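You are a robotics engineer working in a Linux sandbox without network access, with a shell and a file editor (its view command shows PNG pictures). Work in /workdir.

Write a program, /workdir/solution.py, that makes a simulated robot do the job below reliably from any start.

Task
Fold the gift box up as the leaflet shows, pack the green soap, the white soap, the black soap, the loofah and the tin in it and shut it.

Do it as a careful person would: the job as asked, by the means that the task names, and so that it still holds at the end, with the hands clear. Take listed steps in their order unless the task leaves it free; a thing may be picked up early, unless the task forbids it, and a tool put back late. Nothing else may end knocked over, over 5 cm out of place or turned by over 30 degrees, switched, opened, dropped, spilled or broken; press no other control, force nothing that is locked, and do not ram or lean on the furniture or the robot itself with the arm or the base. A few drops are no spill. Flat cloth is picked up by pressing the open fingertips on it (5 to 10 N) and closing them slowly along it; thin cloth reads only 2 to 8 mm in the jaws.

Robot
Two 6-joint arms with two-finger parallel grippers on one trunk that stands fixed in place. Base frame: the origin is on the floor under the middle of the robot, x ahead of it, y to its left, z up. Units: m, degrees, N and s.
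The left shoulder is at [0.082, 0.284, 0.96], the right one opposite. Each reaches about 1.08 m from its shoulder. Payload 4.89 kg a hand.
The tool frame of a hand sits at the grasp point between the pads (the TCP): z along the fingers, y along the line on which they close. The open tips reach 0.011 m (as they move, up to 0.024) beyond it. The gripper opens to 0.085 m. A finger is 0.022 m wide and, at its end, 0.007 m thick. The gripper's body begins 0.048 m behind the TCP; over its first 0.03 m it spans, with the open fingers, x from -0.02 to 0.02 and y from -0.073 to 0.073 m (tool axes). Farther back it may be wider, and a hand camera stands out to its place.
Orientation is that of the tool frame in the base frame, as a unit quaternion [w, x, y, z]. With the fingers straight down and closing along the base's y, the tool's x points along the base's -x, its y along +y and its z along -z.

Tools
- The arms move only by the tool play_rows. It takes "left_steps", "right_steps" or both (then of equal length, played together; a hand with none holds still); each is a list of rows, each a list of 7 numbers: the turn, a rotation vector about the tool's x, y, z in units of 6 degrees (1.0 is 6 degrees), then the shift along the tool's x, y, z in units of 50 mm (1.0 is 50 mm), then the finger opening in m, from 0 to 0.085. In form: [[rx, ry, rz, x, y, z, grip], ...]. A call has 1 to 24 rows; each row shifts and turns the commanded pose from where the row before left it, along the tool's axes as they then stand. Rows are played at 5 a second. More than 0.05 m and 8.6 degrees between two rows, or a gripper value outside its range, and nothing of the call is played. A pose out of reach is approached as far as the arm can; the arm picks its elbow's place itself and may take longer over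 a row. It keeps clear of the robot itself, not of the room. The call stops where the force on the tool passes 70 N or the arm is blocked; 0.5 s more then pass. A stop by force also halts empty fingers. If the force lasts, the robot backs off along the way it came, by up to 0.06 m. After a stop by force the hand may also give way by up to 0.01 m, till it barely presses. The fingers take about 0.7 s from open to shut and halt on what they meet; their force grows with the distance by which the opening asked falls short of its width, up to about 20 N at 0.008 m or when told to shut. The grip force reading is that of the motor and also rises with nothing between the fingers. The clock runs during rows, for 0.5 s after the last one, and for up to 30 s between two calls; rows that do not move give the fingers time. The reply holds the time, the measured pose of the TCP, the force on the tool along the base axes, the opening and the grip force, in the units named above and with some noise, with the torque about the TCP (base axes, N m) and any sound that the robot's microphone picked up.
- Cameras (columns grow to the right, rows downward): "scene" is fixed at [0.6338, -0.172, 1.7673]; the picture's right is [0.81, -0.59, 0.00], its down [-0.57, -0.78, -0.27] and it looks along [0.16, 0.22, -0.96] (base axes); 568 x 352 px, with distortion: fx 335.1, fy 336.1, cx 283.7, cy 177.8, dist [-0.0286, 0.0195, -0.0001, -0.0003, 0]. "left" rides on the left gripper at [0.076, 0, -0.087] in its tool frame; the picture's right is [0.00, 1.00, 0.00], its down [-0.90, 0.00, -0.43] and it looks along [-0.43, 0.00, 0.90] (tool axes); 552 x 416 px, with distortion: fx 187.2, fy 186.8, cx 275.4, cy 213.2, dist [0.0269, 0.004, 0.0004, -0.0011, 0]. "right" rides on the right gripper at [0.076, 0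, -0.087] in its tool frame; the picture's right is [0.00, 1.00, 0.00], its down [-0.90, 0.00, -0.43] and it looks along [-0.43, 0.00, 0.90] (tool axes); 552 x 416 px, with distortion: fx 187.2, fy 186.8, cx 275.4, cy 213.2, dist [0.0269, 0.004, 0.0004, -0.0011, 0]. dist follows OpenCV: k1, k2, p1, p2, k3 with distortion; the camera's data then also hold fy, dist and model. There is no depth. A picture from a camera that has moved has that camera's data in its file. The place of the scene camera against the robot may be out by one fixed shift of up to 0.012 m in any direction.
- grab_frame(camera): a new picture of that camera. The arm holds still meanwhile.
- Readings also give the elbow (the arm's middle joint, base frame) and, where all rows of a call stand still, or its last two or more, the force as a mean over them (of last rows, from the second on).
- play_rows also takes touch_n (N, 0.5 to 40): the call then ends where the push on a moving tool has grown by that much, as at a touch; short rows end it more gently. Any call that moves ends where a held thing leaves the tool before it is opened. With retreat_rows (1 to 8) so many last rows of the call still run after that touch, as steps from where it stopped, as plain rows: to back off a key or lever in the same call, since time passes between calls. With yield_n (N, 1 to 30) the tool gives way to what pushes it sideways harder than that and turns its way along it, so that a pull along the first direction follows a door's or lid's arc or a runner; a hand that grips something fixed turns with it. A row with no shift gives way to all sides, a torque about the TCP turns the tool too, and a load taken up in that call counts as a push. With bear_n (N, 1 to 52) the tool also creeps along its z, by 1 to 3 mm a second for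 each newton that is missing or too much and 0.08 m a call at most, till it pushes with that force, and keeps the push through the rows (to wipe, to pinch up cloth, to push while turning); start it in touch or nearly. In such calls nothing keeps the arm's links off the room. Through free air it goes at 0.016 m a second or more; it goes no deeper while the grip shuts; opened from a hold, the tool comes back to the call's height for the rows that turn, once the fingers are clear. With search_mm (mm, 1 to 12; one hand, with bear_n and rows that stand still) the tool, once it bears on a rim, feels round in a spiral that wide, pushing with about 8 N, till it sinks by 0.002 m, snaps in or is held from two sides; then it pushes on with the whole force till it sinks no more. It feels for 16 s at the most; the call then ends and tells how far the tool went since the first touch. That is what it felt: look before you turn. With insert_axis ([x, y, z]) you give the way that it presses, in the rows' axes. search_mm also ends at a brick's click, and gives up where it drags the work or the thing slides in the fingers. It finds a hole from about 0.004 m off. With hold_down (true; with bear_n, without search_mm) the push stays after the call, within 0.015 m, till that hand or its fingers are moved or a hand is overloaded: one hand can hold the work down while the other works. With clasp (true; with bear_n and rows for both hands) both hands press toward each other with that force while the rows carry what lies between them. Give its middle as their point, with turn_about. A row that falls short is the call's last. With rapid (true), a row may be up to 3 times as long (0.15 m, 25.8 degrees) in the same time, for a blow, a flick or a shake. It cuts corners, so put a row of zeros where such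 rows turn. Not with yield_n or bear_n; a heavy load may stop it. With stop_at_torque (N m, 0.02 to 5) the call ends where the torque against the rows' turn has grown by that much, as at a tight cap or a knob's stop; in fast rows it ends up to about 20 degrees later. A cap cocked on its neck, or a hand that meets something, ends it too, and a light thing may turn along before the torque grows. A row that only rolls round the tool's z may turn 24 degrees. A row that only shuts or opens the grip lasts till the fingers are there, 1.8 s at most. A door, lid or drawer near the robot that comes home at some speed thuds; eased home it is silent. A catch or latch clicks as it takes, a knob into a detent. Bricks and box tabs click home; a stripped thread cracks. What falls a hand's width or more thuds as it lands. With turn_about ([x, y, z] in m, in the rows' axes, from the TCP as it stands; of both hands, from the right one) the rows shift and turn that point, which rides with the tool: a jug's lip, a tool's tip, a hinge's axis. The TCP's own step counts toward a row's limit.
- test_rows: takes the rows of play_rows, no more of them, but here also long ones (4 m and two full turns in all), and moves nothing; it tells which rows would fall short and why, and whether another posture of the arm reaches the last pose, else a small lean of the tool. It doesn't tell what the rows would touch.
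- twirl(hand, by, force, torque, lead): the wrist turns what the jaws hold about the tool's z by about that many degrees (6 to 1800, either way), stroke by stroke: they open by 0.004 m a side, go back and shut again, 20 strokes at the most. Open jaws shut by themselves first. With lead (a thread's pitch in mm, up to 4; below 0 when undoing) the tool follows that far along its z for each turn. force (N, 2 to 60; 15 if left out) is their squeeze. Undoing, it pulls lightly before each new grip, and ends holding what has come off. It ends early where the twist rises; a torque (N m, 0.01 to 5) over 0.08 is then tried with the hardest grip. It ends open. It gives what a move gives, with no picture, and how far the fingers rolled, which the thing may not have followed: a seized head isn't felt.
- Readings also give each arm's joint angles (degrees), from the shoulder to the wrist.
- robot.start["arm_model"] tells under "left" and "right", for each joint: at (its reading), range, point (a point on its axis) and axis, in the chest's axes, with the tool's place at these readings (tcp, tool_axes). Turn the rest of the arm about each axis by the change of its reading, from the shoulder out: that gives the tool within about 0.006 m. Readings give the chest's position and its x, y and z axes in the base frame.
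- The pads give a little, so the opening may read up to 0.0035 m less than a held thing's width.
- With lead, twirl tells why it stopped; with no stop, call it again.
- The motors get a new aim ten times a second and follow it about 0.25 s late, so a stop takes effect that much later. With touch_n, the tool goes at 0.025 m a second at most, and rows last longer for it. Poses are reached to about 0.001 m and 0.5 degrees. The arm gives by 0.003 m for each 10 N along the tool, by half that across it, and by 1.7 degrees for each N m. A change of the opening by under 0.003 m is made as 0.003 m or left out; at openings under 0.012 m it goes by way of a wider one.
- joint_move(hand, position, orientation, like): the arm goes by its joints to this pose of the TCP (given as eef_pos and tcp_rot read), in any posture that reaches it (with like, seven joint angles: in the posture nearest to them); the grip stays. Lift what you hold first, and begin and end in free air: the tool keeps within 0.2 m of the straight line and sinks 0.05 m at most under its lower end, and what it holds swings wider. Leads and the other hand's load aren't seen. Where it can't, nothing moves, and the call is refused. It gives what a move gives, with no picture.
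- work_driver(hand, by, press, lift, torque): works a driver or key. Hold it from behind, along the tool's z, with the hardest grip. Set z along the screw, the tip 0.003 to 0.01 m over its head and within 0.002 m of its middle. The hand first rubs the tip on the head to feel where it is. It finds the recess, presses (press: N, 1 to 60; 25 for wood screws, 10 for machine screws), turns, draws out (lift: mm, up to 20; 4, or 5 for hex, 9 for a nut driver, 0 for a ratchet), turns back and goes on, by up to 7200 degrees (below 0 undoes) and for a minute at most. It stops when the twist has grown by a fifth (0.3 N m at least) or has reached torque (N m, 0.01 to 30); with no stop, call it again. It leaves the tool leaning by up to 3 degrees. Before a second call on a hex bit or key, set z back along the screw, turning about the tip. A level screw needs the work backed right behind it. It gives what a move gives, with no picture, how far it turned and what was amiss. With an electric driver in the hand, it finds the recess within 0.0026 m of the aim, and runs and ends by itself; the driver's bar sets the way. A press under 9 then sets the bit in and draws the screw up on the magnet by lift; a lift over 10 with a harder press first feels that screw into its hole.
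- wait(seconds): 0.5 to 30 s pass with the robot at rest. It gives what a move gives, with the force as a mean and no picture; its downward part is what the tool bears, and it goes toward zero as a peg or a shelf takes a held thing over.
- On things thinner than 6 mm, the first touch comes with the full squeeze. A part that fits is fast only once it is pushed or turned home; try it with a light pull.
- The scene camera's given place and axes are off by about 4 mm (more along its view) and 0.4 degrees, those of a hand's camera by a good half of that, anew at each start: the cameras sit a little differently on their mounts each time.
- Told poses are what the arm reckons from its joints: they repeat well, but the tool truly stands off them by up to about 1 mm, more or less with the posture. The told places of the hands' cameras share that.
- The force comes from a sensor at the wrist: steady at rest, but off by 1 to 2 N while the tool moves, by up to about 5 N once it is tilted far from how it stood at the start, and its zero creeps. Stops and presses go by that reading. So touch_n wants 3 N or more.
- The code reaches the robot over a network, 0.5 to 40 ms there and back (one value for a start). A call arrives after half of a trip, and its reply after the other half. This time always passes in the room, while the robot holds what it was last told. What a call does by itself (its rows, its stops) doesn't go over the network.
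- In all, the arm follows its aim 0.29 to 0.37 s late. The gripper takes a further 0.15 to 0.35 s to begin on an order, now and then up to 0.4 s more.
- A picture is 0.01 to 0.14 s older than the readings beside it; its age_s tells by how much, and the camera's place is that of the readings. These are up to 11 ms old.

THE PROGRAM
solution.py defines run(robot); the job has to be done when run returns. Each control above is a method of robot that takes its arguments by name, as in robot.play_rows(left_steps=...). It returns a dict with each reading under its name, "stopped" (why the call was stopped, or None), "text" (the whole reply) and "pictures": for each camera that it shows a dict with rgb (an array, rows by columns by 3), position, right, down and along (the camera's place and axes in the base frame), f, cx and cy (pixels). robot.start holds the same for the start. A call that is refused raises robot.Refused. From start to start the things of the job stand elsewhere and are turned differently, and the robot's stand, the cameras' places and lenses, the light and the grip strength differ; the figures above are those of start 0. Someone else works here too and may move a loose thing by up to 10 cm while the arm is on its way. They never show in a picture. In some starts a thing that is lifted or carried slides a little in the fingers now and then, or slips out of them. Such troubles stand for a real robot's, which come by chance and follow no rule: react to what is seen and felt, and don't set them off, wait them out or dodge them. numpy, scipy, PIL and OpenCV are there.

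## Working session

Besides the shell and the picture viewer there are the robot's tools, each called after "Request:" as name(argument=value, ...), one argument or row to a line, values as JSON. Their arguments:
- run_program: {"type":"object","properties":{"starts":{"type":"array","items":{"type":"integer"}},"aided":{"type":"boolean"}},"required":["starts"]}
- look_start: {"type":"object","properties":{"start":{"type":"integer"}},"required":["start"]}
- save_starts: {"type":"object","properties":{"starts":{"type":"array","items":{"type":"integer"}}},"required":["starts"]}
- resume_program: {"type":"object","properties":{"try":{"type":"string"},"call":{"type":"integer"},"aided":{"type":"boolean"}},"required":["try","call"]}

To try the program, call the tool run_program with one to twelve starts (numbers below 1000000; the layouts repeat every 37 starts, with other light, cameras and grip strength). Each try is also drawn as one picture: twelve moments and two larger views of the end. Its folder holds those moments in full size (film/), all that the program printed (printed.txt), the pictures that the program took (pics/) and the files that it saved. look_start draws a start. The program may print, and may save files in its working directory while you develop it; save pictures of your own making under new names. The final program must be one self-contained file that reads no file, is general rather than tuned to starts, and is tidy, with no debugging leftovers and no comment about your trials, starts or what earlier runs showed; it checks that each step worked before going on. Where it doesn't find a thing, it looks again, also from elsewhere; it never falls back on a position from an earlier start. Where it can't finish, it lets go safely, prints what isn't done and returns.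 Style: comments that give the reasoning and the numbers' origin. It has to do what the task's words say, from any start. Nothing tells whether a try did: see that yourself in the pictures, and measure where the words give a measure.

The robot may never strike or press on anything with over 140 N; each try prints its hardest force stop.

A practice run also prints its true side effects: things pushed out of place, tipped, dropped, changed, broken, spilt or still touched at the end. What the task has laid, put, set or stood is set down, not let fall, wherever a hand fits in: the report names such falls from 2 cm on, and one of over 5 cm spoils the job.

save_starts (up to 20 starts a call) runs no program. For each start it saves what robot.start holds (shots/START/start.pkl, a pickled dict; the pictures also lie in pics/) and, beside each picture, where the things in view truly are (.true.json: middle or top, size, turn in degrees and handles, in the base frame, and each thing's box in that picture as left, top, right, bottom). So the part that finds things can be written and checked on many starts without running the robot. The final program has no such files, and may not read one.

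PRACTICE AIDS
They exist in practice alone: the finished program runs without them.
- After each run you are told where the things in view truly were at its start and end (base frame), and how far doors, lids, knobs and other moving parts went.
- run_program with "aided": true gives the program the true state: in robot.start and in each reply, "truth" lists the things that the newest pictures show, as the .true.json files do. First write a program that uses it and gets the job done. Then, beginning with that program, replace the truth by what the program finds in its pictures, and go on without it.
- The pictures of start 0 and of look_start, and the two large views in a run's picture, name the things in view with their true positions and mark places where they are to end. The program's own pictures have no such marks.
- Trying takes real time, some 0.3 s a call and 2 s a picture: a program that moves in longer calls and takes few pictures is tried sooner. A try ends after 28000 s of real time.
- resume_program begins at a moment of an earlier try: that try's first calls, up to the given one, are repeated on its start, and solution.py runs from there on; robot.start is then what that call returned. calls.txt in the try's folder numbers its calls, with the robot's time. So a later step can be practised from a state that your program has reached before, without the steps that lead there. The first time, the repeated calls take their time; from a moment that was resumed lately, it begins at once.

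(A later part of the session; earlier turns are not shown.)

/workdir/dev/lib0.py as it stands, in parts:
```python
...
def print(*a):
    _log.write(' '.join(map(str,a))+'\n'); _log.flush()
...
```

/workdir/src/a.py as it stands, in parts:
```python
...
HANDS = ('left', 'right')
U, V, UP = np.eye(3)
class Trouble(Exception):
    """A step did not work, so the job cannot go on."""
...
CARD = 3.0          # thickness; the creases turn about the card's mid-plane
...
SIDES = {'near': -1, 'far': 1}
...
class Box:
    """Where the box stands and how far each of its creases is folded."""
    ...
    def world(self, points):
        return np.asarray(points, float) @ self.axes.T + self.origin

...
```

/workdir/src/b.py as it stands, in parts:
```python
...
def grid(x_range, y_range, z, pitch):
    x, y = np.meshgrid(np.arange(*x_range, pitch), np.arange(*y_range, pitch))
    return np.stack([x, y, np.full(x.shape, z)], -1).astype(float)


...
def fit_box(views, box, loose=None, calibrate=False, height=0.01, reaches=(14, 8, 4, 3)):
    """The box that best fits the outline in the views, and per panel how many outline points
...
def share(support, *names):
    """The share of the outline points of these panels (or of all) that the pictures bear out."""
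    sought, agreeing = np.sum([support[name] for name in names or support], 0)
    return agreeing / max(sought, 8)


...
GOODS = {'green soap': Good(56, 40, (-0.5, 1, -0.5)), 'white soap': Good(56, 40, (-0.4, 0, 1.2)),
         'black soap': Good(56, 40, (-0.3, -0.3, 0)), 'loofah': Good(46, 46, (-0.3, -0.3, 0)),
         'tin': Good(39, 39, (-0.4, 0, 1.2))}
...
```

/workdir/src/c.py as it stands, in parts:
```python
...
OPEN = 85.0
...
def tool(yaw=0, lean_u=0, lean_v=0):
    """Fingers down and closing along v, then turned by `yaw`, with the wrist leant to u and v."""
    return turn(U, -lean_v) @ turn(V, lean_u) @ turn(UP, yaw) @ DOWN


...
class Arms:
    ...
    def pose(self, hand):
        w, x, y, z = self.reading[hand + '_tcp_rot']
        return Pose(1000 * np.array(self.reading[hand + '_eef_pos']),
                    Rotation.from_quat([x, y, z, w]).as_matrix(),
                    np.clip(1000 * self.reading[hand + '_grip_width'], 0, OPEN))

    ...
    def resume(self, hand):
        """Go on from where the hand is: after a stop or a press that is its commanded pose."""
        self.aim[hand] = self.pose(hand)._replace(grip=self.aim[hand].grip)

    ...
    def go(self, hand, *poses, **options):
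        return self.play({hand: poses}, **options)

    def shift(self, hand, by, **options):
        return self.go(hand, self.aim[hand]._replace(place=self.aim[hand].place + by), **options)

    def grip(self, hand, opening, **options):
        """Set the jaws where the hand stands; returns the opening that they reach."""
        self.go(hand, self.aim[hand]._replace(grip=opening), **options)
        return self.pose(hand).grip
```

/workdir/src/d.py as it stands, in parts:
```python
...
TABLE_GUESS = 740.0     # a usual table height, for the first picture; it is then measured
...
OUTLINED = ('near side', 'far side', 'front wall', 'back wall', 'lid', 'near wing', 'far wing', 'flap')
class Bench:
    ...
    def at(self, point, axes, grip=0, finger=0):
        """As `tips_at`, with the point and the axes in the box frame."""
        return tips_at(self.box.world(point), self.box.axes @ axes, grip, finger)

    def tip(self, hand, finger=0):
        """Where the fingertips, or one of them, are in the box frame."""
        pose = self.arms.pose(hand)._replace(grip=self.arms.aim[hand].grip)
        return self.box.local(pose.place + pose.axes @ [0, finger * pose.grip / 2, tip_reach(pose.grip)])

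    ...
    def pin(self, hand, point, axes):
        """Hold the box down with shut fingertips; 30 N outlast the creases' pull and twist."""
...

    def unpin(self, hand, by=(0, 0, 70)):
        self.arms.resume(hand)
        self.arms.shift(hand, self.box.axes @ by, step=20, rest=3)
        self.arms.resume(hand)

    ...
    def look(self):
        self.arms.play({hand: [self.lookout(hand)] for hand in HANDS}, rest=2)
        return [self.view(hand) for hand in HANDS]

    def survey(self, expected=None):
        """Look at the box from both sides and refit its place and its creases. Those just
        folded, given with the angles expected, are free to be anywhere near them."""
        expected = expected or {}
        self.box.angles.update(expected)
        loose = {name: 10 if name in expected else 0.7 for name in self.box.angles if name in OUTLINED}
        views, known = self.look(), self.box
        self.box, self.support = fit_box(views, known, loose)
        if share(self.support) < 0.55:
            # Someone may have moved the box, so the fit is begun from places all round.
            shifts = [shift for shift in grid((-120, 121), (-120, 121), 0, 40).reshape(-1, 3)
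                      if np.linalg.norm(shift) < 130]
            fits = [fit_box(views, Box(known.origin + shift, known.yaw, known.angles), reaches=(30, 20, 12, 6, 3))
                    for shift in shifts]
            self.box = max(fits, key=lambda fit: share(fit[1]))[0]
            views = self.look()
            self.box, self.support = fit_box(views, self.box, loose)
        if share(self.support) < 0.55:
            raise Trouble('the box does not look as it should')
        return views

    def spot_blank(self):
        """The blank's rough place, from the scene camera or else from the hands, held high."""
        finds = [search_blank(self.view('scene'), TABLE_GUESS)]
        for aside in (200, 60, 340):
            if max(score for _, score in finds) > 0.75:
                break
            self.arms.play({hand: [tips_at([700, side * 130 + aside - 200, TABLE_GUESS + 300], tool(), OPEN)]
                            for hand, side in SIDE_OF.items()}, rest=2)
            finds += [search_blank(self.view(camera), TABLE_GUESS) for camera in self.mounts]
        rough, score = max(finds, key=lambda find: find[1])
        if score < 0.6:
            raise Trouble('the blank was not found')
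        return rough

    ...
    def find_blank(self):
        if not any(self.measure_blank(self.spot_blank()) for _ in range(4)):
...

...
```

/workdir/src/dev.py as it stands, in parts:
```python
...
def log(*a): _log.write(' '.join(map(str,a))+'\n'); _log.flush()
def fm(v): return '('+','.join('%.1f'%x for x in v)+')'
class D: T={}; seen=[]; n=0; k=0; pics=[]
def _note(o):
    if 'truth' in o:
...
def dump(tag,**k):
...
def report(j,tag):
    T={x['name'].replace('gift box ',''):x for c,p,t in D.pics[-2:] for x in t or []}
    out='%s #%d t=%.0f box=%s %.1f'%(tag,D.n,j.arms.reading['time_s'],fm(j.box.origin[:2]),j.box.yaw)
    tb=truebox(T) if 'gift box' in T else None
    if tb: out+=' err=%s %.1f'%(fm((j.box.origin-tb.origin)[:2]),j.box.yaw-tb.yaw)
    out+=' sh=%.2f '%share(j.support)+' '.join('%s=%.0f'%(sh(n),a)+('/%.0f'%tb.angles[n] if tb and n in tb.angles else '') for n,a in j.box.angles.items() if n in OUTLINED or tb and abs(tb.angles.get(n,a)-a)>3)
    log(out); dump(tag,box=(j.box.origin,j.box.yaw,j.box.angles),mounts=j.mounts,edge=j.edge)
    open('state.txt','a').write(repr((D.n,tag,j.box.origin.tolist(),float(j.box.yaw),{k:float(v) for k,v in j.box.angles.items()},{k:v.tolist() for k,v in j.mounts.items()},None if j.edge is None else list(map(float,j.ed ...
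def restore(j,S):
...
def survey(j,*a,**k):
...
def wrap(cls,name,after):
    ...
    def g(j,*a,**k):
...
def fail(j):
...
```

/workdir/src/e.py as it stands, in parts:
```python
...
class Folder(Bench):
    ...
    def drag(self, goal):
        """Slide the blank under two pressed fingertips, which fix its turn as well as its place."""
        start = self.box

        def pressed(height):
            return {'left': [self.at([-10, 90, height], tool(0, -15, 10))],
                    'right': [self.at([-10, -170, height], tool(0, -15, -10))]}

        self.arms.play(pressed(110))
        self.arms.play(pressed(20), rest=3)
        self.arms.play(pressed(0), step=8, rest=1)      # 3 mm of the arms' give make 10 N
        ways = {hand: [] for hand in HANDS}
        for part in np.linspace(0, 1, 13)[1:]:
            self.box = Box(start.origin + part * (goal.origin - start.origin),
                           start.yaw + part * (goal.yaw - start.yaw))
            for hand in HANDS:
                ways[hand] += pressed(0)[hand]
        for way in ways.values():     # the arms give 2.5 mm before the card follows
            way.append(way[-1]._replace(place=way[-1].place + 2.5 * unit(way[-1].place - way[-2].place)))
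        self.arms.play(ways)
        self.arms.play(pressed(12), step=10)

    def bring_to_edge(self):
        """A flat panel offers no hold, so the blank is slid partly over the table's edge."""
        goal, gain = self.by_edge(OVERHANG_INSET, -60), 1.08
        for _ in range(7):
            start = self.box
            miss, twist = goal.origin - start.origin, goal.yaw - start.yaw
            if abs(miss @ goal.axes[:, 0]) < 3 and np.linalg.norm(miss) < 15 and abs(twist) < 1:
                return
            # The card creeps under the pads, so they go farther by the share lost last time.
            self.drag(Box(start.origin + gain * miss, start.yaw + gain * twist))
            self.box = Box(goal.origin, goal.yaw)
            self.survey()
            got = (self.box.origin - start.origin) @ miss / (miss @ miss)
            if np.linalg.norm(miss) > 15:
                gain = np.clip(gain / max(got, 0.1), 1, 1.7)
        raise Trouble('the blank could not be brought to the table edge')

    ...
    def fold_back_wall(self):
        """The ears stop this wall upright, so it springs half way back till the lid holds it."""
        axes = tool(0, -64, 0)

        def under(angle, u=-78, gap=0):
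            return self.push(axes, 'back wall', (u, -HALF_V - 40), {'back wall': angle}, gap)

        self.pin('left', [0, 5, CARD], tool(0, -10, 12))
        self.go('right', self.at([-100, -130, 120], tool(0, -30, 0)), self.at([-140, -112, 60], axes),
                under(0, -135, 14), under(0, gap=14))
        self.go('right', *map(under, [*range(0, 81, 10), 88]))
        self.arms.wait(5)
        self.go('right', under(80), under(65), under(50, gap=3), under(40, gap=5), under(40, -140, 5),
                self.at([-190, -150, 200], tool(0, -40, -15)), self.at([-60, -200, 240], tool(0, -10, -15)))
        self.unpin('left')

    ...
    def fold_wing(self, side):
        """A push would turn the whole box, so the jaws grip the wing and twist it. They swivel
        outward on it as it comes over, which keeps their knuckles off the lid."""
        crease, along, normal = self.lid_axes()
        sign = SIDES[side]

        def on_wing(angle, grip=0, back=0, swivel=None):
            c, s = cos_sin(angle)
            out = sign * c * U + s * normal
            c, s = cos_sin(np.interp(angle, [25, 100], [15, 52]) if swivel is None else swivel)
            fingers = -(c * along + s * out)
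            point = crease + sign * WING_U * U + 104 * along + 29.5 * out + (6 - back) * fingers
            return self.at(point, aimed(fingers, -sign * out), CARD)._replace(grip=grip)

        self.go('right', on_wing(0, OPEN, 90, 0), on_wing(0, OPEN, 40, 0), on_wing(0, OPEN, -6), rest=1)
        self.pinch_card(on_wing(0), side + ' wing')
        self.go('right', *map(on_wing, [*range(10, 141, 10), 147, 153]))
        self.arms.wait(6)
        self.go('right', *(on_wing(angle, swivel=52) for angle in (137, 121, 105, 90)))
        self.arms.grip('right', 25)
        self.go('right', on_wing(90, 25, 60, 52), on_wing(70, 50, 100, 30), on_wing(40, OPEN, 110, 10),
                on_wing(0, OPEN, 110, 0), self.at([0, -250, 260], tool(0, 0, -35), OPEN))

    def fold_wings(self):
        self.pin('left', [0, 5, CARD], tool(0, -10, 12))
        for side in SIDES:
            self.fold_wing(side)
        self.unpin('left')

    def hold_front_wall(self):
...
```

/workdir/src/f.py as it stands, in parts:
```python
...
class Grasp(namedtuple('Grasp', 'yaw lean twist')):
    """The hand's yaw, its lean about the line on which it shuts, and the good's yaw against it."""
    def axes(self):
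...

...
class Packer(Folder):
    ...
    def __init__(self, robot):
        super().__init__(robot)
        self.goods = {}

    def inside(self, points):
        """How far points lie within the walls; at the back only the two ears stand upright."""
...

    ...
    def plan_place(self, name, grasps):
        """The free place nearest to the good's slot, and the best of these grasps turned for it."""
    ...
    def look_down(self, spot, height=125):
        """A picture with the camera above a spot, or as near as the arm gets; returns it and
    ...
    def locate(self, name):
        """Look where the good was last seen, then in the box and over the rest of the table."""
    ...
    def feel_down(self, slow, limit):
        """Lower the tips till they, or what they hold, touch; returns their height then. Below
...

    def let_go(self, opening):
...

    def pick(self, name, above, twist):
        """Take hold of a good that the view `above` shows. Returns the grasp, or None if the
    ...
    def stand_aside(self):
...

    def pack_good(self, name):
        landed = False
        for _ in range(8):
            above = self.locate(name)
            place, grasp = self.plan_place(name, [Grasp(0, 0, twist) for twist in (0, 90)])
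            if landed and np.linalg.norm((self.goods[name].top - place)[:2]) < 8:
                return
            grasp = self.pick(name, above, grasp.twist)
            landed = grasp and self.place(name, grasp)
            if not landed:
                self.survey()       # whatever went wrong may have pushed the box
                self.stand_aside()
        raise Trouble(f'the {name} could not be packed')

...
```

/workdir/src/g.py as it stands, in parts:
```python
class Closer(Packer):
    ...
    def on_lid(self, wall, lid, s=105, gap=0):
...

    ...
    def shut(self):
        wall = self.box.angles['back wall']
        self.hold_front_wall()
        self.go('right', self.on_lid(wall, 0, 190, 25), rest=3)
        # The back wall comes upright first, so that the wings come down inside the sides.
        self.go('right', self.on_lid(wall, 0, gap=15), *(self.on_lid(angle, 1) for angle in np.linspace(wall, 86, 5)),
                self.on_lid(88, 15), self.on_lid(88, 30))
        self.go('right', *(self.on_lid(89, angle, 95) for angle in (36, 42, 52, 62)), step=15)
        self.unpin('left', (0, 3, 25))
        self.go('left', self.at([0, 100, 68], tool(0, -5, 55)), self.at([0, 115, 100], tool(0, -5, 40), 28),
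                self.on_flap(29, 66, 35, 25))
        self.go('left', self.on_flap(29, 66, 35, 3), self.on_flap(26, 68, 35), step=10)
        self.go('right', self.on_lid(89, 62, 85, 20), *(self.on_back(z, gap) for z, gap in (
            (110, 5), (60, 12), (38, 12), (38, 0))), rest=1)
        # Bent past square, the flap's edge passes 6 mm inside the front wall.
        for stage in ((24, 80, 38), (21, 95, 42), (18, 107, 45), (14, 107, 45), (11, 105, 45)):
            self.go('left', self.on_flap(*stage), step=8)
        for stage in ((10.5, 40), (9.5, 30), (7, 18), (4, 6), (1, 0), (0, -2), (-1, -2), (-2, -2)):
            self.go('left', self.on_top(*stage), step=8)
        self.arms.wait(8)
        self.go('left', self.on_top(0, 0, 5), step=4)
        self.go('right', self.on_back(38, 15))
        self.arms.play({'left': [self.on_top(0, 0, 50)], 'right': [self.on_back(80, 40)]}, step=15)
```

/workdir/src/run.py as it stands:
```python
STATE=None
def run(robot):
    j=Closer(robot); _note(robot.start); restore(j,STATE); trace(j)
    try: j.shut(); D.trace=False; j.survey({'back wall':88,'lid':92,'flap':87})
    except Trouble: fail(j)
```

View /workdir/pics/a.png

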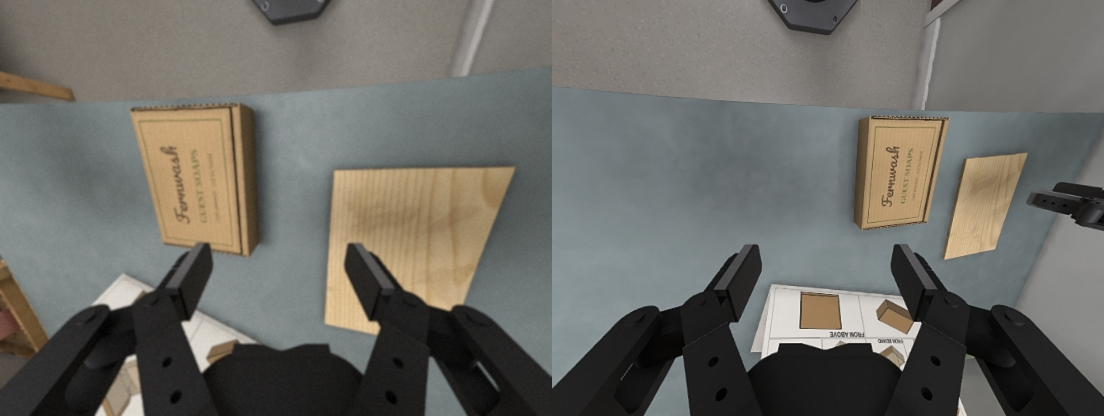

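```bash
cd /workdir && python3 - <<'E'
s=open('src/d.py').read()
a=s.index("    def survey(self"); b=s.index("    def spot_blank")
s=s[:a]+'''    def survey(self, expected=None):
        """Look at the box from both sides and refit its place and its creases. Those just
        worked on are given with the angles expected, but may have stopped anywhere short."""
        known, expected = self.box, expected or {}
        loose = {name: 10 if name in expected else 0.7 for name in OUTLINED if name in {**known.angles, **expected}}

        def best_fit(around, shifts, shortfalls, **options):
            fits = [(fit_box(views, Box(around.origin + shift, around.yaw, {**known.angles, **{
                name: angle + short * (known.angles.get(name, 0) - angle) for name, angle in expected.items()}}),
                loose, **options), short) for shift in shifts for short in (shortfalls if expected else [0])]
            # Other angles than those expected have to fit clearly better.
            return max(fits, key=lambda fit: share(fit[0][1]) - 0.04 * (fit[1] > 0))[0]

        views = self.look()
        self.box, self.support = best_fit(known, [0], (0, 0.25, 0.5, 0.75, 1))
        if share(self.support) < 0.6:
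            # Someone may have moved the box, so the fit is begun from places all round.
            shifts = grid((-120, 121), (-120, 121), 0, 40).reshape(-1, 3)
            self.box, _ = best_fit(known, shifts[np.linalg.norm(shifts, axis=1) < 130], (0, 1),
                                   reaches=(30, 20, 12, 6, 3))
            views = self.look()
            self.box, self.support = best_fit(self.box, [0], (0, 0.25, 0.5, 0.75, 1))
        if share(self.support) < 0.6:
            raise Trouble('the box does not look as it should')
        return views

'''+s[b:]
s=s.replace('''    def unpin(self, hand, by=(0, 0, 70)):
''','''    def unpin(self, hand, by=(0, 0, 70)):
        """Lift a pressing hand off; the first 10 mm only undo the arm's give."""
''')
open('src/d.py','w').write(s)

s=open('src/e.py').read()
s=s.replace('''        start = self.box

        def pressed(height):
            return {'left': [self.at([-10, 90, height], tool(0, -15, 10))],''','''        start, front = self.box, 90 if start_flat(self.box) else 20

        def pressed(height):
            return {'left': [self.at([-10, front, height], tool(0, -15, 10))],'''.replace("start, front = self.box, 90 if start_flat(self.box) else 20","start = self.box\n        front = 90 if start.angles.get('front wall', 0) < 10 else 20"))
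s=s.replace('''    def bring_to_edge(self):
        """A flat panel offers no hold, so the blank is slid partly over the table's edge."""
''','''    def bring_to_edge(self, slack=3):
        """A flat panel offers no hold, so the blank is slid partly over the table's edge."""
''')
s=s.replace("if abs(miss @ goal.axes[:, 0]) < 3 and np.linalg.norm(miss) < 15 and abs(twist) < 1:","if abs(miss @ goal.axes[:, 0]) < slack and np.linalg.norm(miss) < 5 * slack and abs(twist) < slack / 3:")
s=s.replace("self.box = Box(goal.origin, goal.yaw)\n","self.box = Box(goal.origin, goal.yaw, start.angles)\n")
s=s.replace('''        self.go('right', on_wing(0, OPEN, 90, 0), on_wing(0, OPEN, 40, 0), on_wing(0, OPEN, -6), rest=1)
''','''        self.pin('left', [0, 5, CARD], tool(0, -10, 12))
        self.go('right', on_wing(0, OPEN, 90, 0), on_wing(0, OPEN, 40, 0), on_wing(0, OPEN, -6), rest=1)
''')
s=s.replace('''tool(0, 0, -35), OPEN))

    def fold_wings(self):
        self.pin('left', [0, 5, CARD], tool(0, -10, 12))
        for side in SIDES:
            self.fold_wing(side)
        self.unpin('left')
''','''tool(0, 0, -35), OPEN))
        self.unpin('left')
''')
open('src/e.py','w').write(s)

s=open('src/f.py').read()
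a=s.index("    def pack_good")
s=s[:a]+'''    def pack_good(self, name, landed=False):
        """Take the good, again if it slipped, till it has been set down and is seen in its place."""
        for _ in range(8):
            above = self.locate(name)
            place, grasp = self.plan_place(name, [Grasp(0, 0, twist) for twist in (0, 90)])
            if landed and np.linalg.norm((self.goods[name].top - place)[:2]) < 8:
                return
            grasp = self.pick(name, above, grasp.twist)
            landed = grasp and self.place(name, grasp)
            if not landed:
                self.survey()       # whatever went wrong may have pushed the box
                self.stand_aside()
        raise Trouble(f'the {name} could not be packed')

    def pack(self):
        self.stand_aside()
        self.look_down(self.box.world([60, 280, 0]), 190)
        for name in GOODS:
            if name not in self.packed:
                self.pack_good(name)
                self.packed.append(name)
        _, seen = self.look_down(self.box.origin, 150)
        for name in GOODS:
            if name not in seen or self.inside(seen[name].top) < 15:
                self.pack_good(name, landed=True)
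'''
s=s.replace("        self.goods = {}\n","        self.goods, self.packed = {}, []\n")
open('src/f.py','w').write(s)

s=open('src/g.py').read()
s=s.replace('''        wall = self.box.angles['back wall']
''','''        wall, lid = self.box.angles['back wall'], self.box.angles['lid']
''')
s=s.replace('''self.on_lid(wall, 0, 190, 25)''','''self.on_lid(wall, lid, 190, 25)''')
s=s.replace('''        self.go('right', self.on_lid(wall, 0, gap=15), *(self.on_lid(angle, 1) for angle in np.linspace(wall, 86, 5)),
                self.on_lid(88, 15), self.on_lid(88, 30))
''','''        self.go('right', self.on_lid(wall, lid, gap=15),
                *(self.on_lid(angle, lid + 1) for angle in np.linspace(wall, 86, 5)),
                *(self.on_lid(88, max(angle, lid)) for angle in (15, 30)))
''')
open('src/g.py','w').write(s)

open('src/z.py','w').write('''

def ears(which, angle):
    return {f'{side} {end} ear': angle for side in SIDES for end in ('front', 'back') if which in (side, end)}


# A step, the crease angles that it should leave, and whether it needs the blank at the table's edge.
Step = namedtuple('Step', 'what action expected at_edge')


class Job(Closer):
    """The leaflet's steps in their order, each checked in new pictures before the next begins."""

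    def steps(self):
        # Pressed on the table as its side is folded over, an ear is left bent outward.
        return [
            Step('raise the far side', self.fold_far_side, {'far side': 90, **ears('far', -30)}, True),
            Step('raise the near side', self.fold_near_side, {'near side': 90, **ears('near', -30)}, True),
            Step('turn the back ears in', self.fold_back_ears, ears('back', 89), False),
            Step('turn the front ears in', self.fold_front_ears, ears('front', 89), False),
            Step('lock the front wall', self.fold_front_wall,
                 {'front wall': 90, 'wall top': 88, 'inner wall': 91}, True),
            Step('raise the back wall', self.fold_back_wall, {'back wall': 44, 'lid': 0}, True),
            Step('fold the near wing', lambda: self.fold_wing('near'), {'near wing': 87}, False),
            Step('fold the far wing', lambda: self.fold_wing('far'), {'far wing': 87, 'flap': -7}, False),
            Step('fold the flap', self.fold_flap, {'flap': 66}, False),
            Step('stand the box on the table', self.slide_onto_table, {}, False),
            Step('pack the goods', self.pack, {}, False),
            Step('shut the lid', self.shut, {'back wall': 88, 'lid': 92, 'flap': 87}, False)]

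    def as_expected(self, expected):
        """Whether the pictures show the creases at these angles. An outline gives an angle to
        about 3 degrees, an ear's shade to about 6; twice that is allowed."""
        views = self.survey(expected)
        angles = self.box.angles
        for name, angle in expected.items():
            if 'ear' in name and angle > 0 and abs(ear_angle(views, self.box, name) - angle) > 15:
                return False
            if name in OUTLINED and angle > 0 and angles[name] < angle - 9:
                return False
        # A lid that is shut lies level, whichever of its two creases gives more.
        return expected.get('lid', 0) < 90 or angles['back wall'] + angles['lid'] > 173

    def back_off(self):
        """Set down what is carried, let go of the card and draw both hands back."""
        if self.arms.holding:
            self.feel_down(self.arms.tip('left')[2], self.box.origin[2])
            self.let_go(min(self.arms.pose('left').grip + 8, OPEN))
        for hand in HANDS:
            self.arms.resume(hand)
            gap = self.arms.pose(hand).grip
            if gap > self.arms.aim[hand].grip + 1.5:
                self.arms.grip(hand, min(gap + 20, OPEN))
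            self.arms.shift(hand, -70 * self.arms.aim[hand].axes[:, 2], step=15, rest=3)
            self.arms.resume(hand)
            self.arms.shift(hand, max(TABLE_GUESS + 180 - self.arms.tip(hand)[2], 0) * UP)

    def work(self, step):
        for _ in range(3):
            try:
                if step.at_edge:
                    self.bring_to_edge(slack=9)
                step.action()
            except Trouble as trouble:
                print(f'Trying to {step.what}: {trouble}.')
                self.back_off()
                self.survey(step.expected)
                continue
            if self.as_expected(step.expected):
                return
        raise Trouble(f'three tries to {step.what} failed')


def run(robot):
    job = Job(robot)
    steps = job.steps()
    try:
        job.find_blank()
        job.bring_to_edge()
        while steps:
            job.work(steps[0])
            del steps[0]
        print('The box is folded, packed and shut.')
    except Trouble as trouble:
        print(f"Stopped: {trouble}. Not done: {', '.join(step.what for step in steps)}.")
        try:
            job.back_off()
        except Trouble as trouble:
            print(f'The hands could not be drawn back: {trouble}.')
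''')
open('src/run.py','w').write('''STATE=None
FROM=0
_run=run
def _after_blank(j,r):
    report(j,'cal') if j.support else dump('cal',box=(j.box.origin,j.box.yaw,j.box.angles),mounts=j.mounts); log('edge',fm([j.edge[0],j.edge[1]*1000,j.box.origin[2]]))
wrap(Bench,'find_blank',_after_blank)
_bo=Job.back_off
def _back_off(j):
    if sys.exc_info()[0]: fail(j)
    _bo(j)
Job.back_off=_back_off
_ea=ear_angle
def ear_angle(v,b,n):
    a=_ea(v,b,n); log('  ear',n,a); return a
wrap(Job,'as_expected',lambda j,r,e:r or log('  !! NOT as expected',e))
def run(robot):
    _note(robot.start)
    if not STATE: return _run(robot)
    j=Job(robot); restore(j,STATE)
    try:
        for s in j.steps()[FROM:]: j.work(s)
    except Trouble: fail(j)
''')
s=open('B').read()
s=s.replace("if a==['final']: s+=rd('/workdir/src/z.py')\nelse:","s+=rd('/workdir/src/z.py')\nif a!=['final']:")
s=s.replace("r=r.replace('STATE=None','STATE='+l.strip())","r=r.replace('STATE=None','STATE='+l.strip()).replace('FROM=0','FROM='+a[2])")
open('B','w').write(s)
s=open('src/dev.py').read()
s=s.replace("share(j.support)+","(share(j.support) if j.support else 0)+")
open('src/dev.py','w').write(s)
E
cat B; ./B; sed -n 8,20p src/e.py; nproc
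```

```text
#!/usr/bin/env python3
"B [final | RUN TAG-or-call]: build solution.py"
import sys,glob,py_compile
a=sys.argv[1:]; rd=lambda f:open(f).read()
s=''.join(rd(f) for f in sorted(glob.glob('/workdir/src/[a-h].py')))
s+=rd('/workdir/src/z.py')
if a!=['final']:
    r=rd('/workdir/src/run.py')
    if a:
        l=[l for l in open(glob.glob('/workdir/runs/%s*'%a[0])[0]+'/state.txt') if l.startswith('(%s,'%a[1])][-1]
        r=r.replace('STATE=None','STATE='+l.strip()).replace('FROM=0','FROM='+a[2])
    s+=rd('/workdir/src/dev.py')+r
open('/workdir/solution.py','w').write(s); py_compile.compile('/workdir/solution.py',doraise=True)

class Folder(Bench):
    """Steps 2 to 7 of the leaflet."""

    def drag(self, goal):
        """Slide the blank under two pressed fingertips, which fix its turn as well as its place."""
        start = self.box
        front = 90 if start.angles.get('front wall', 0) < 10 else 20

        def pressed(height):
            return {'left': [self.at([-10, front, height], tool(0, -15, 10))],
                    'right': [self.at([-10, -170, height], tool(0, -15, -10))]}

2
```

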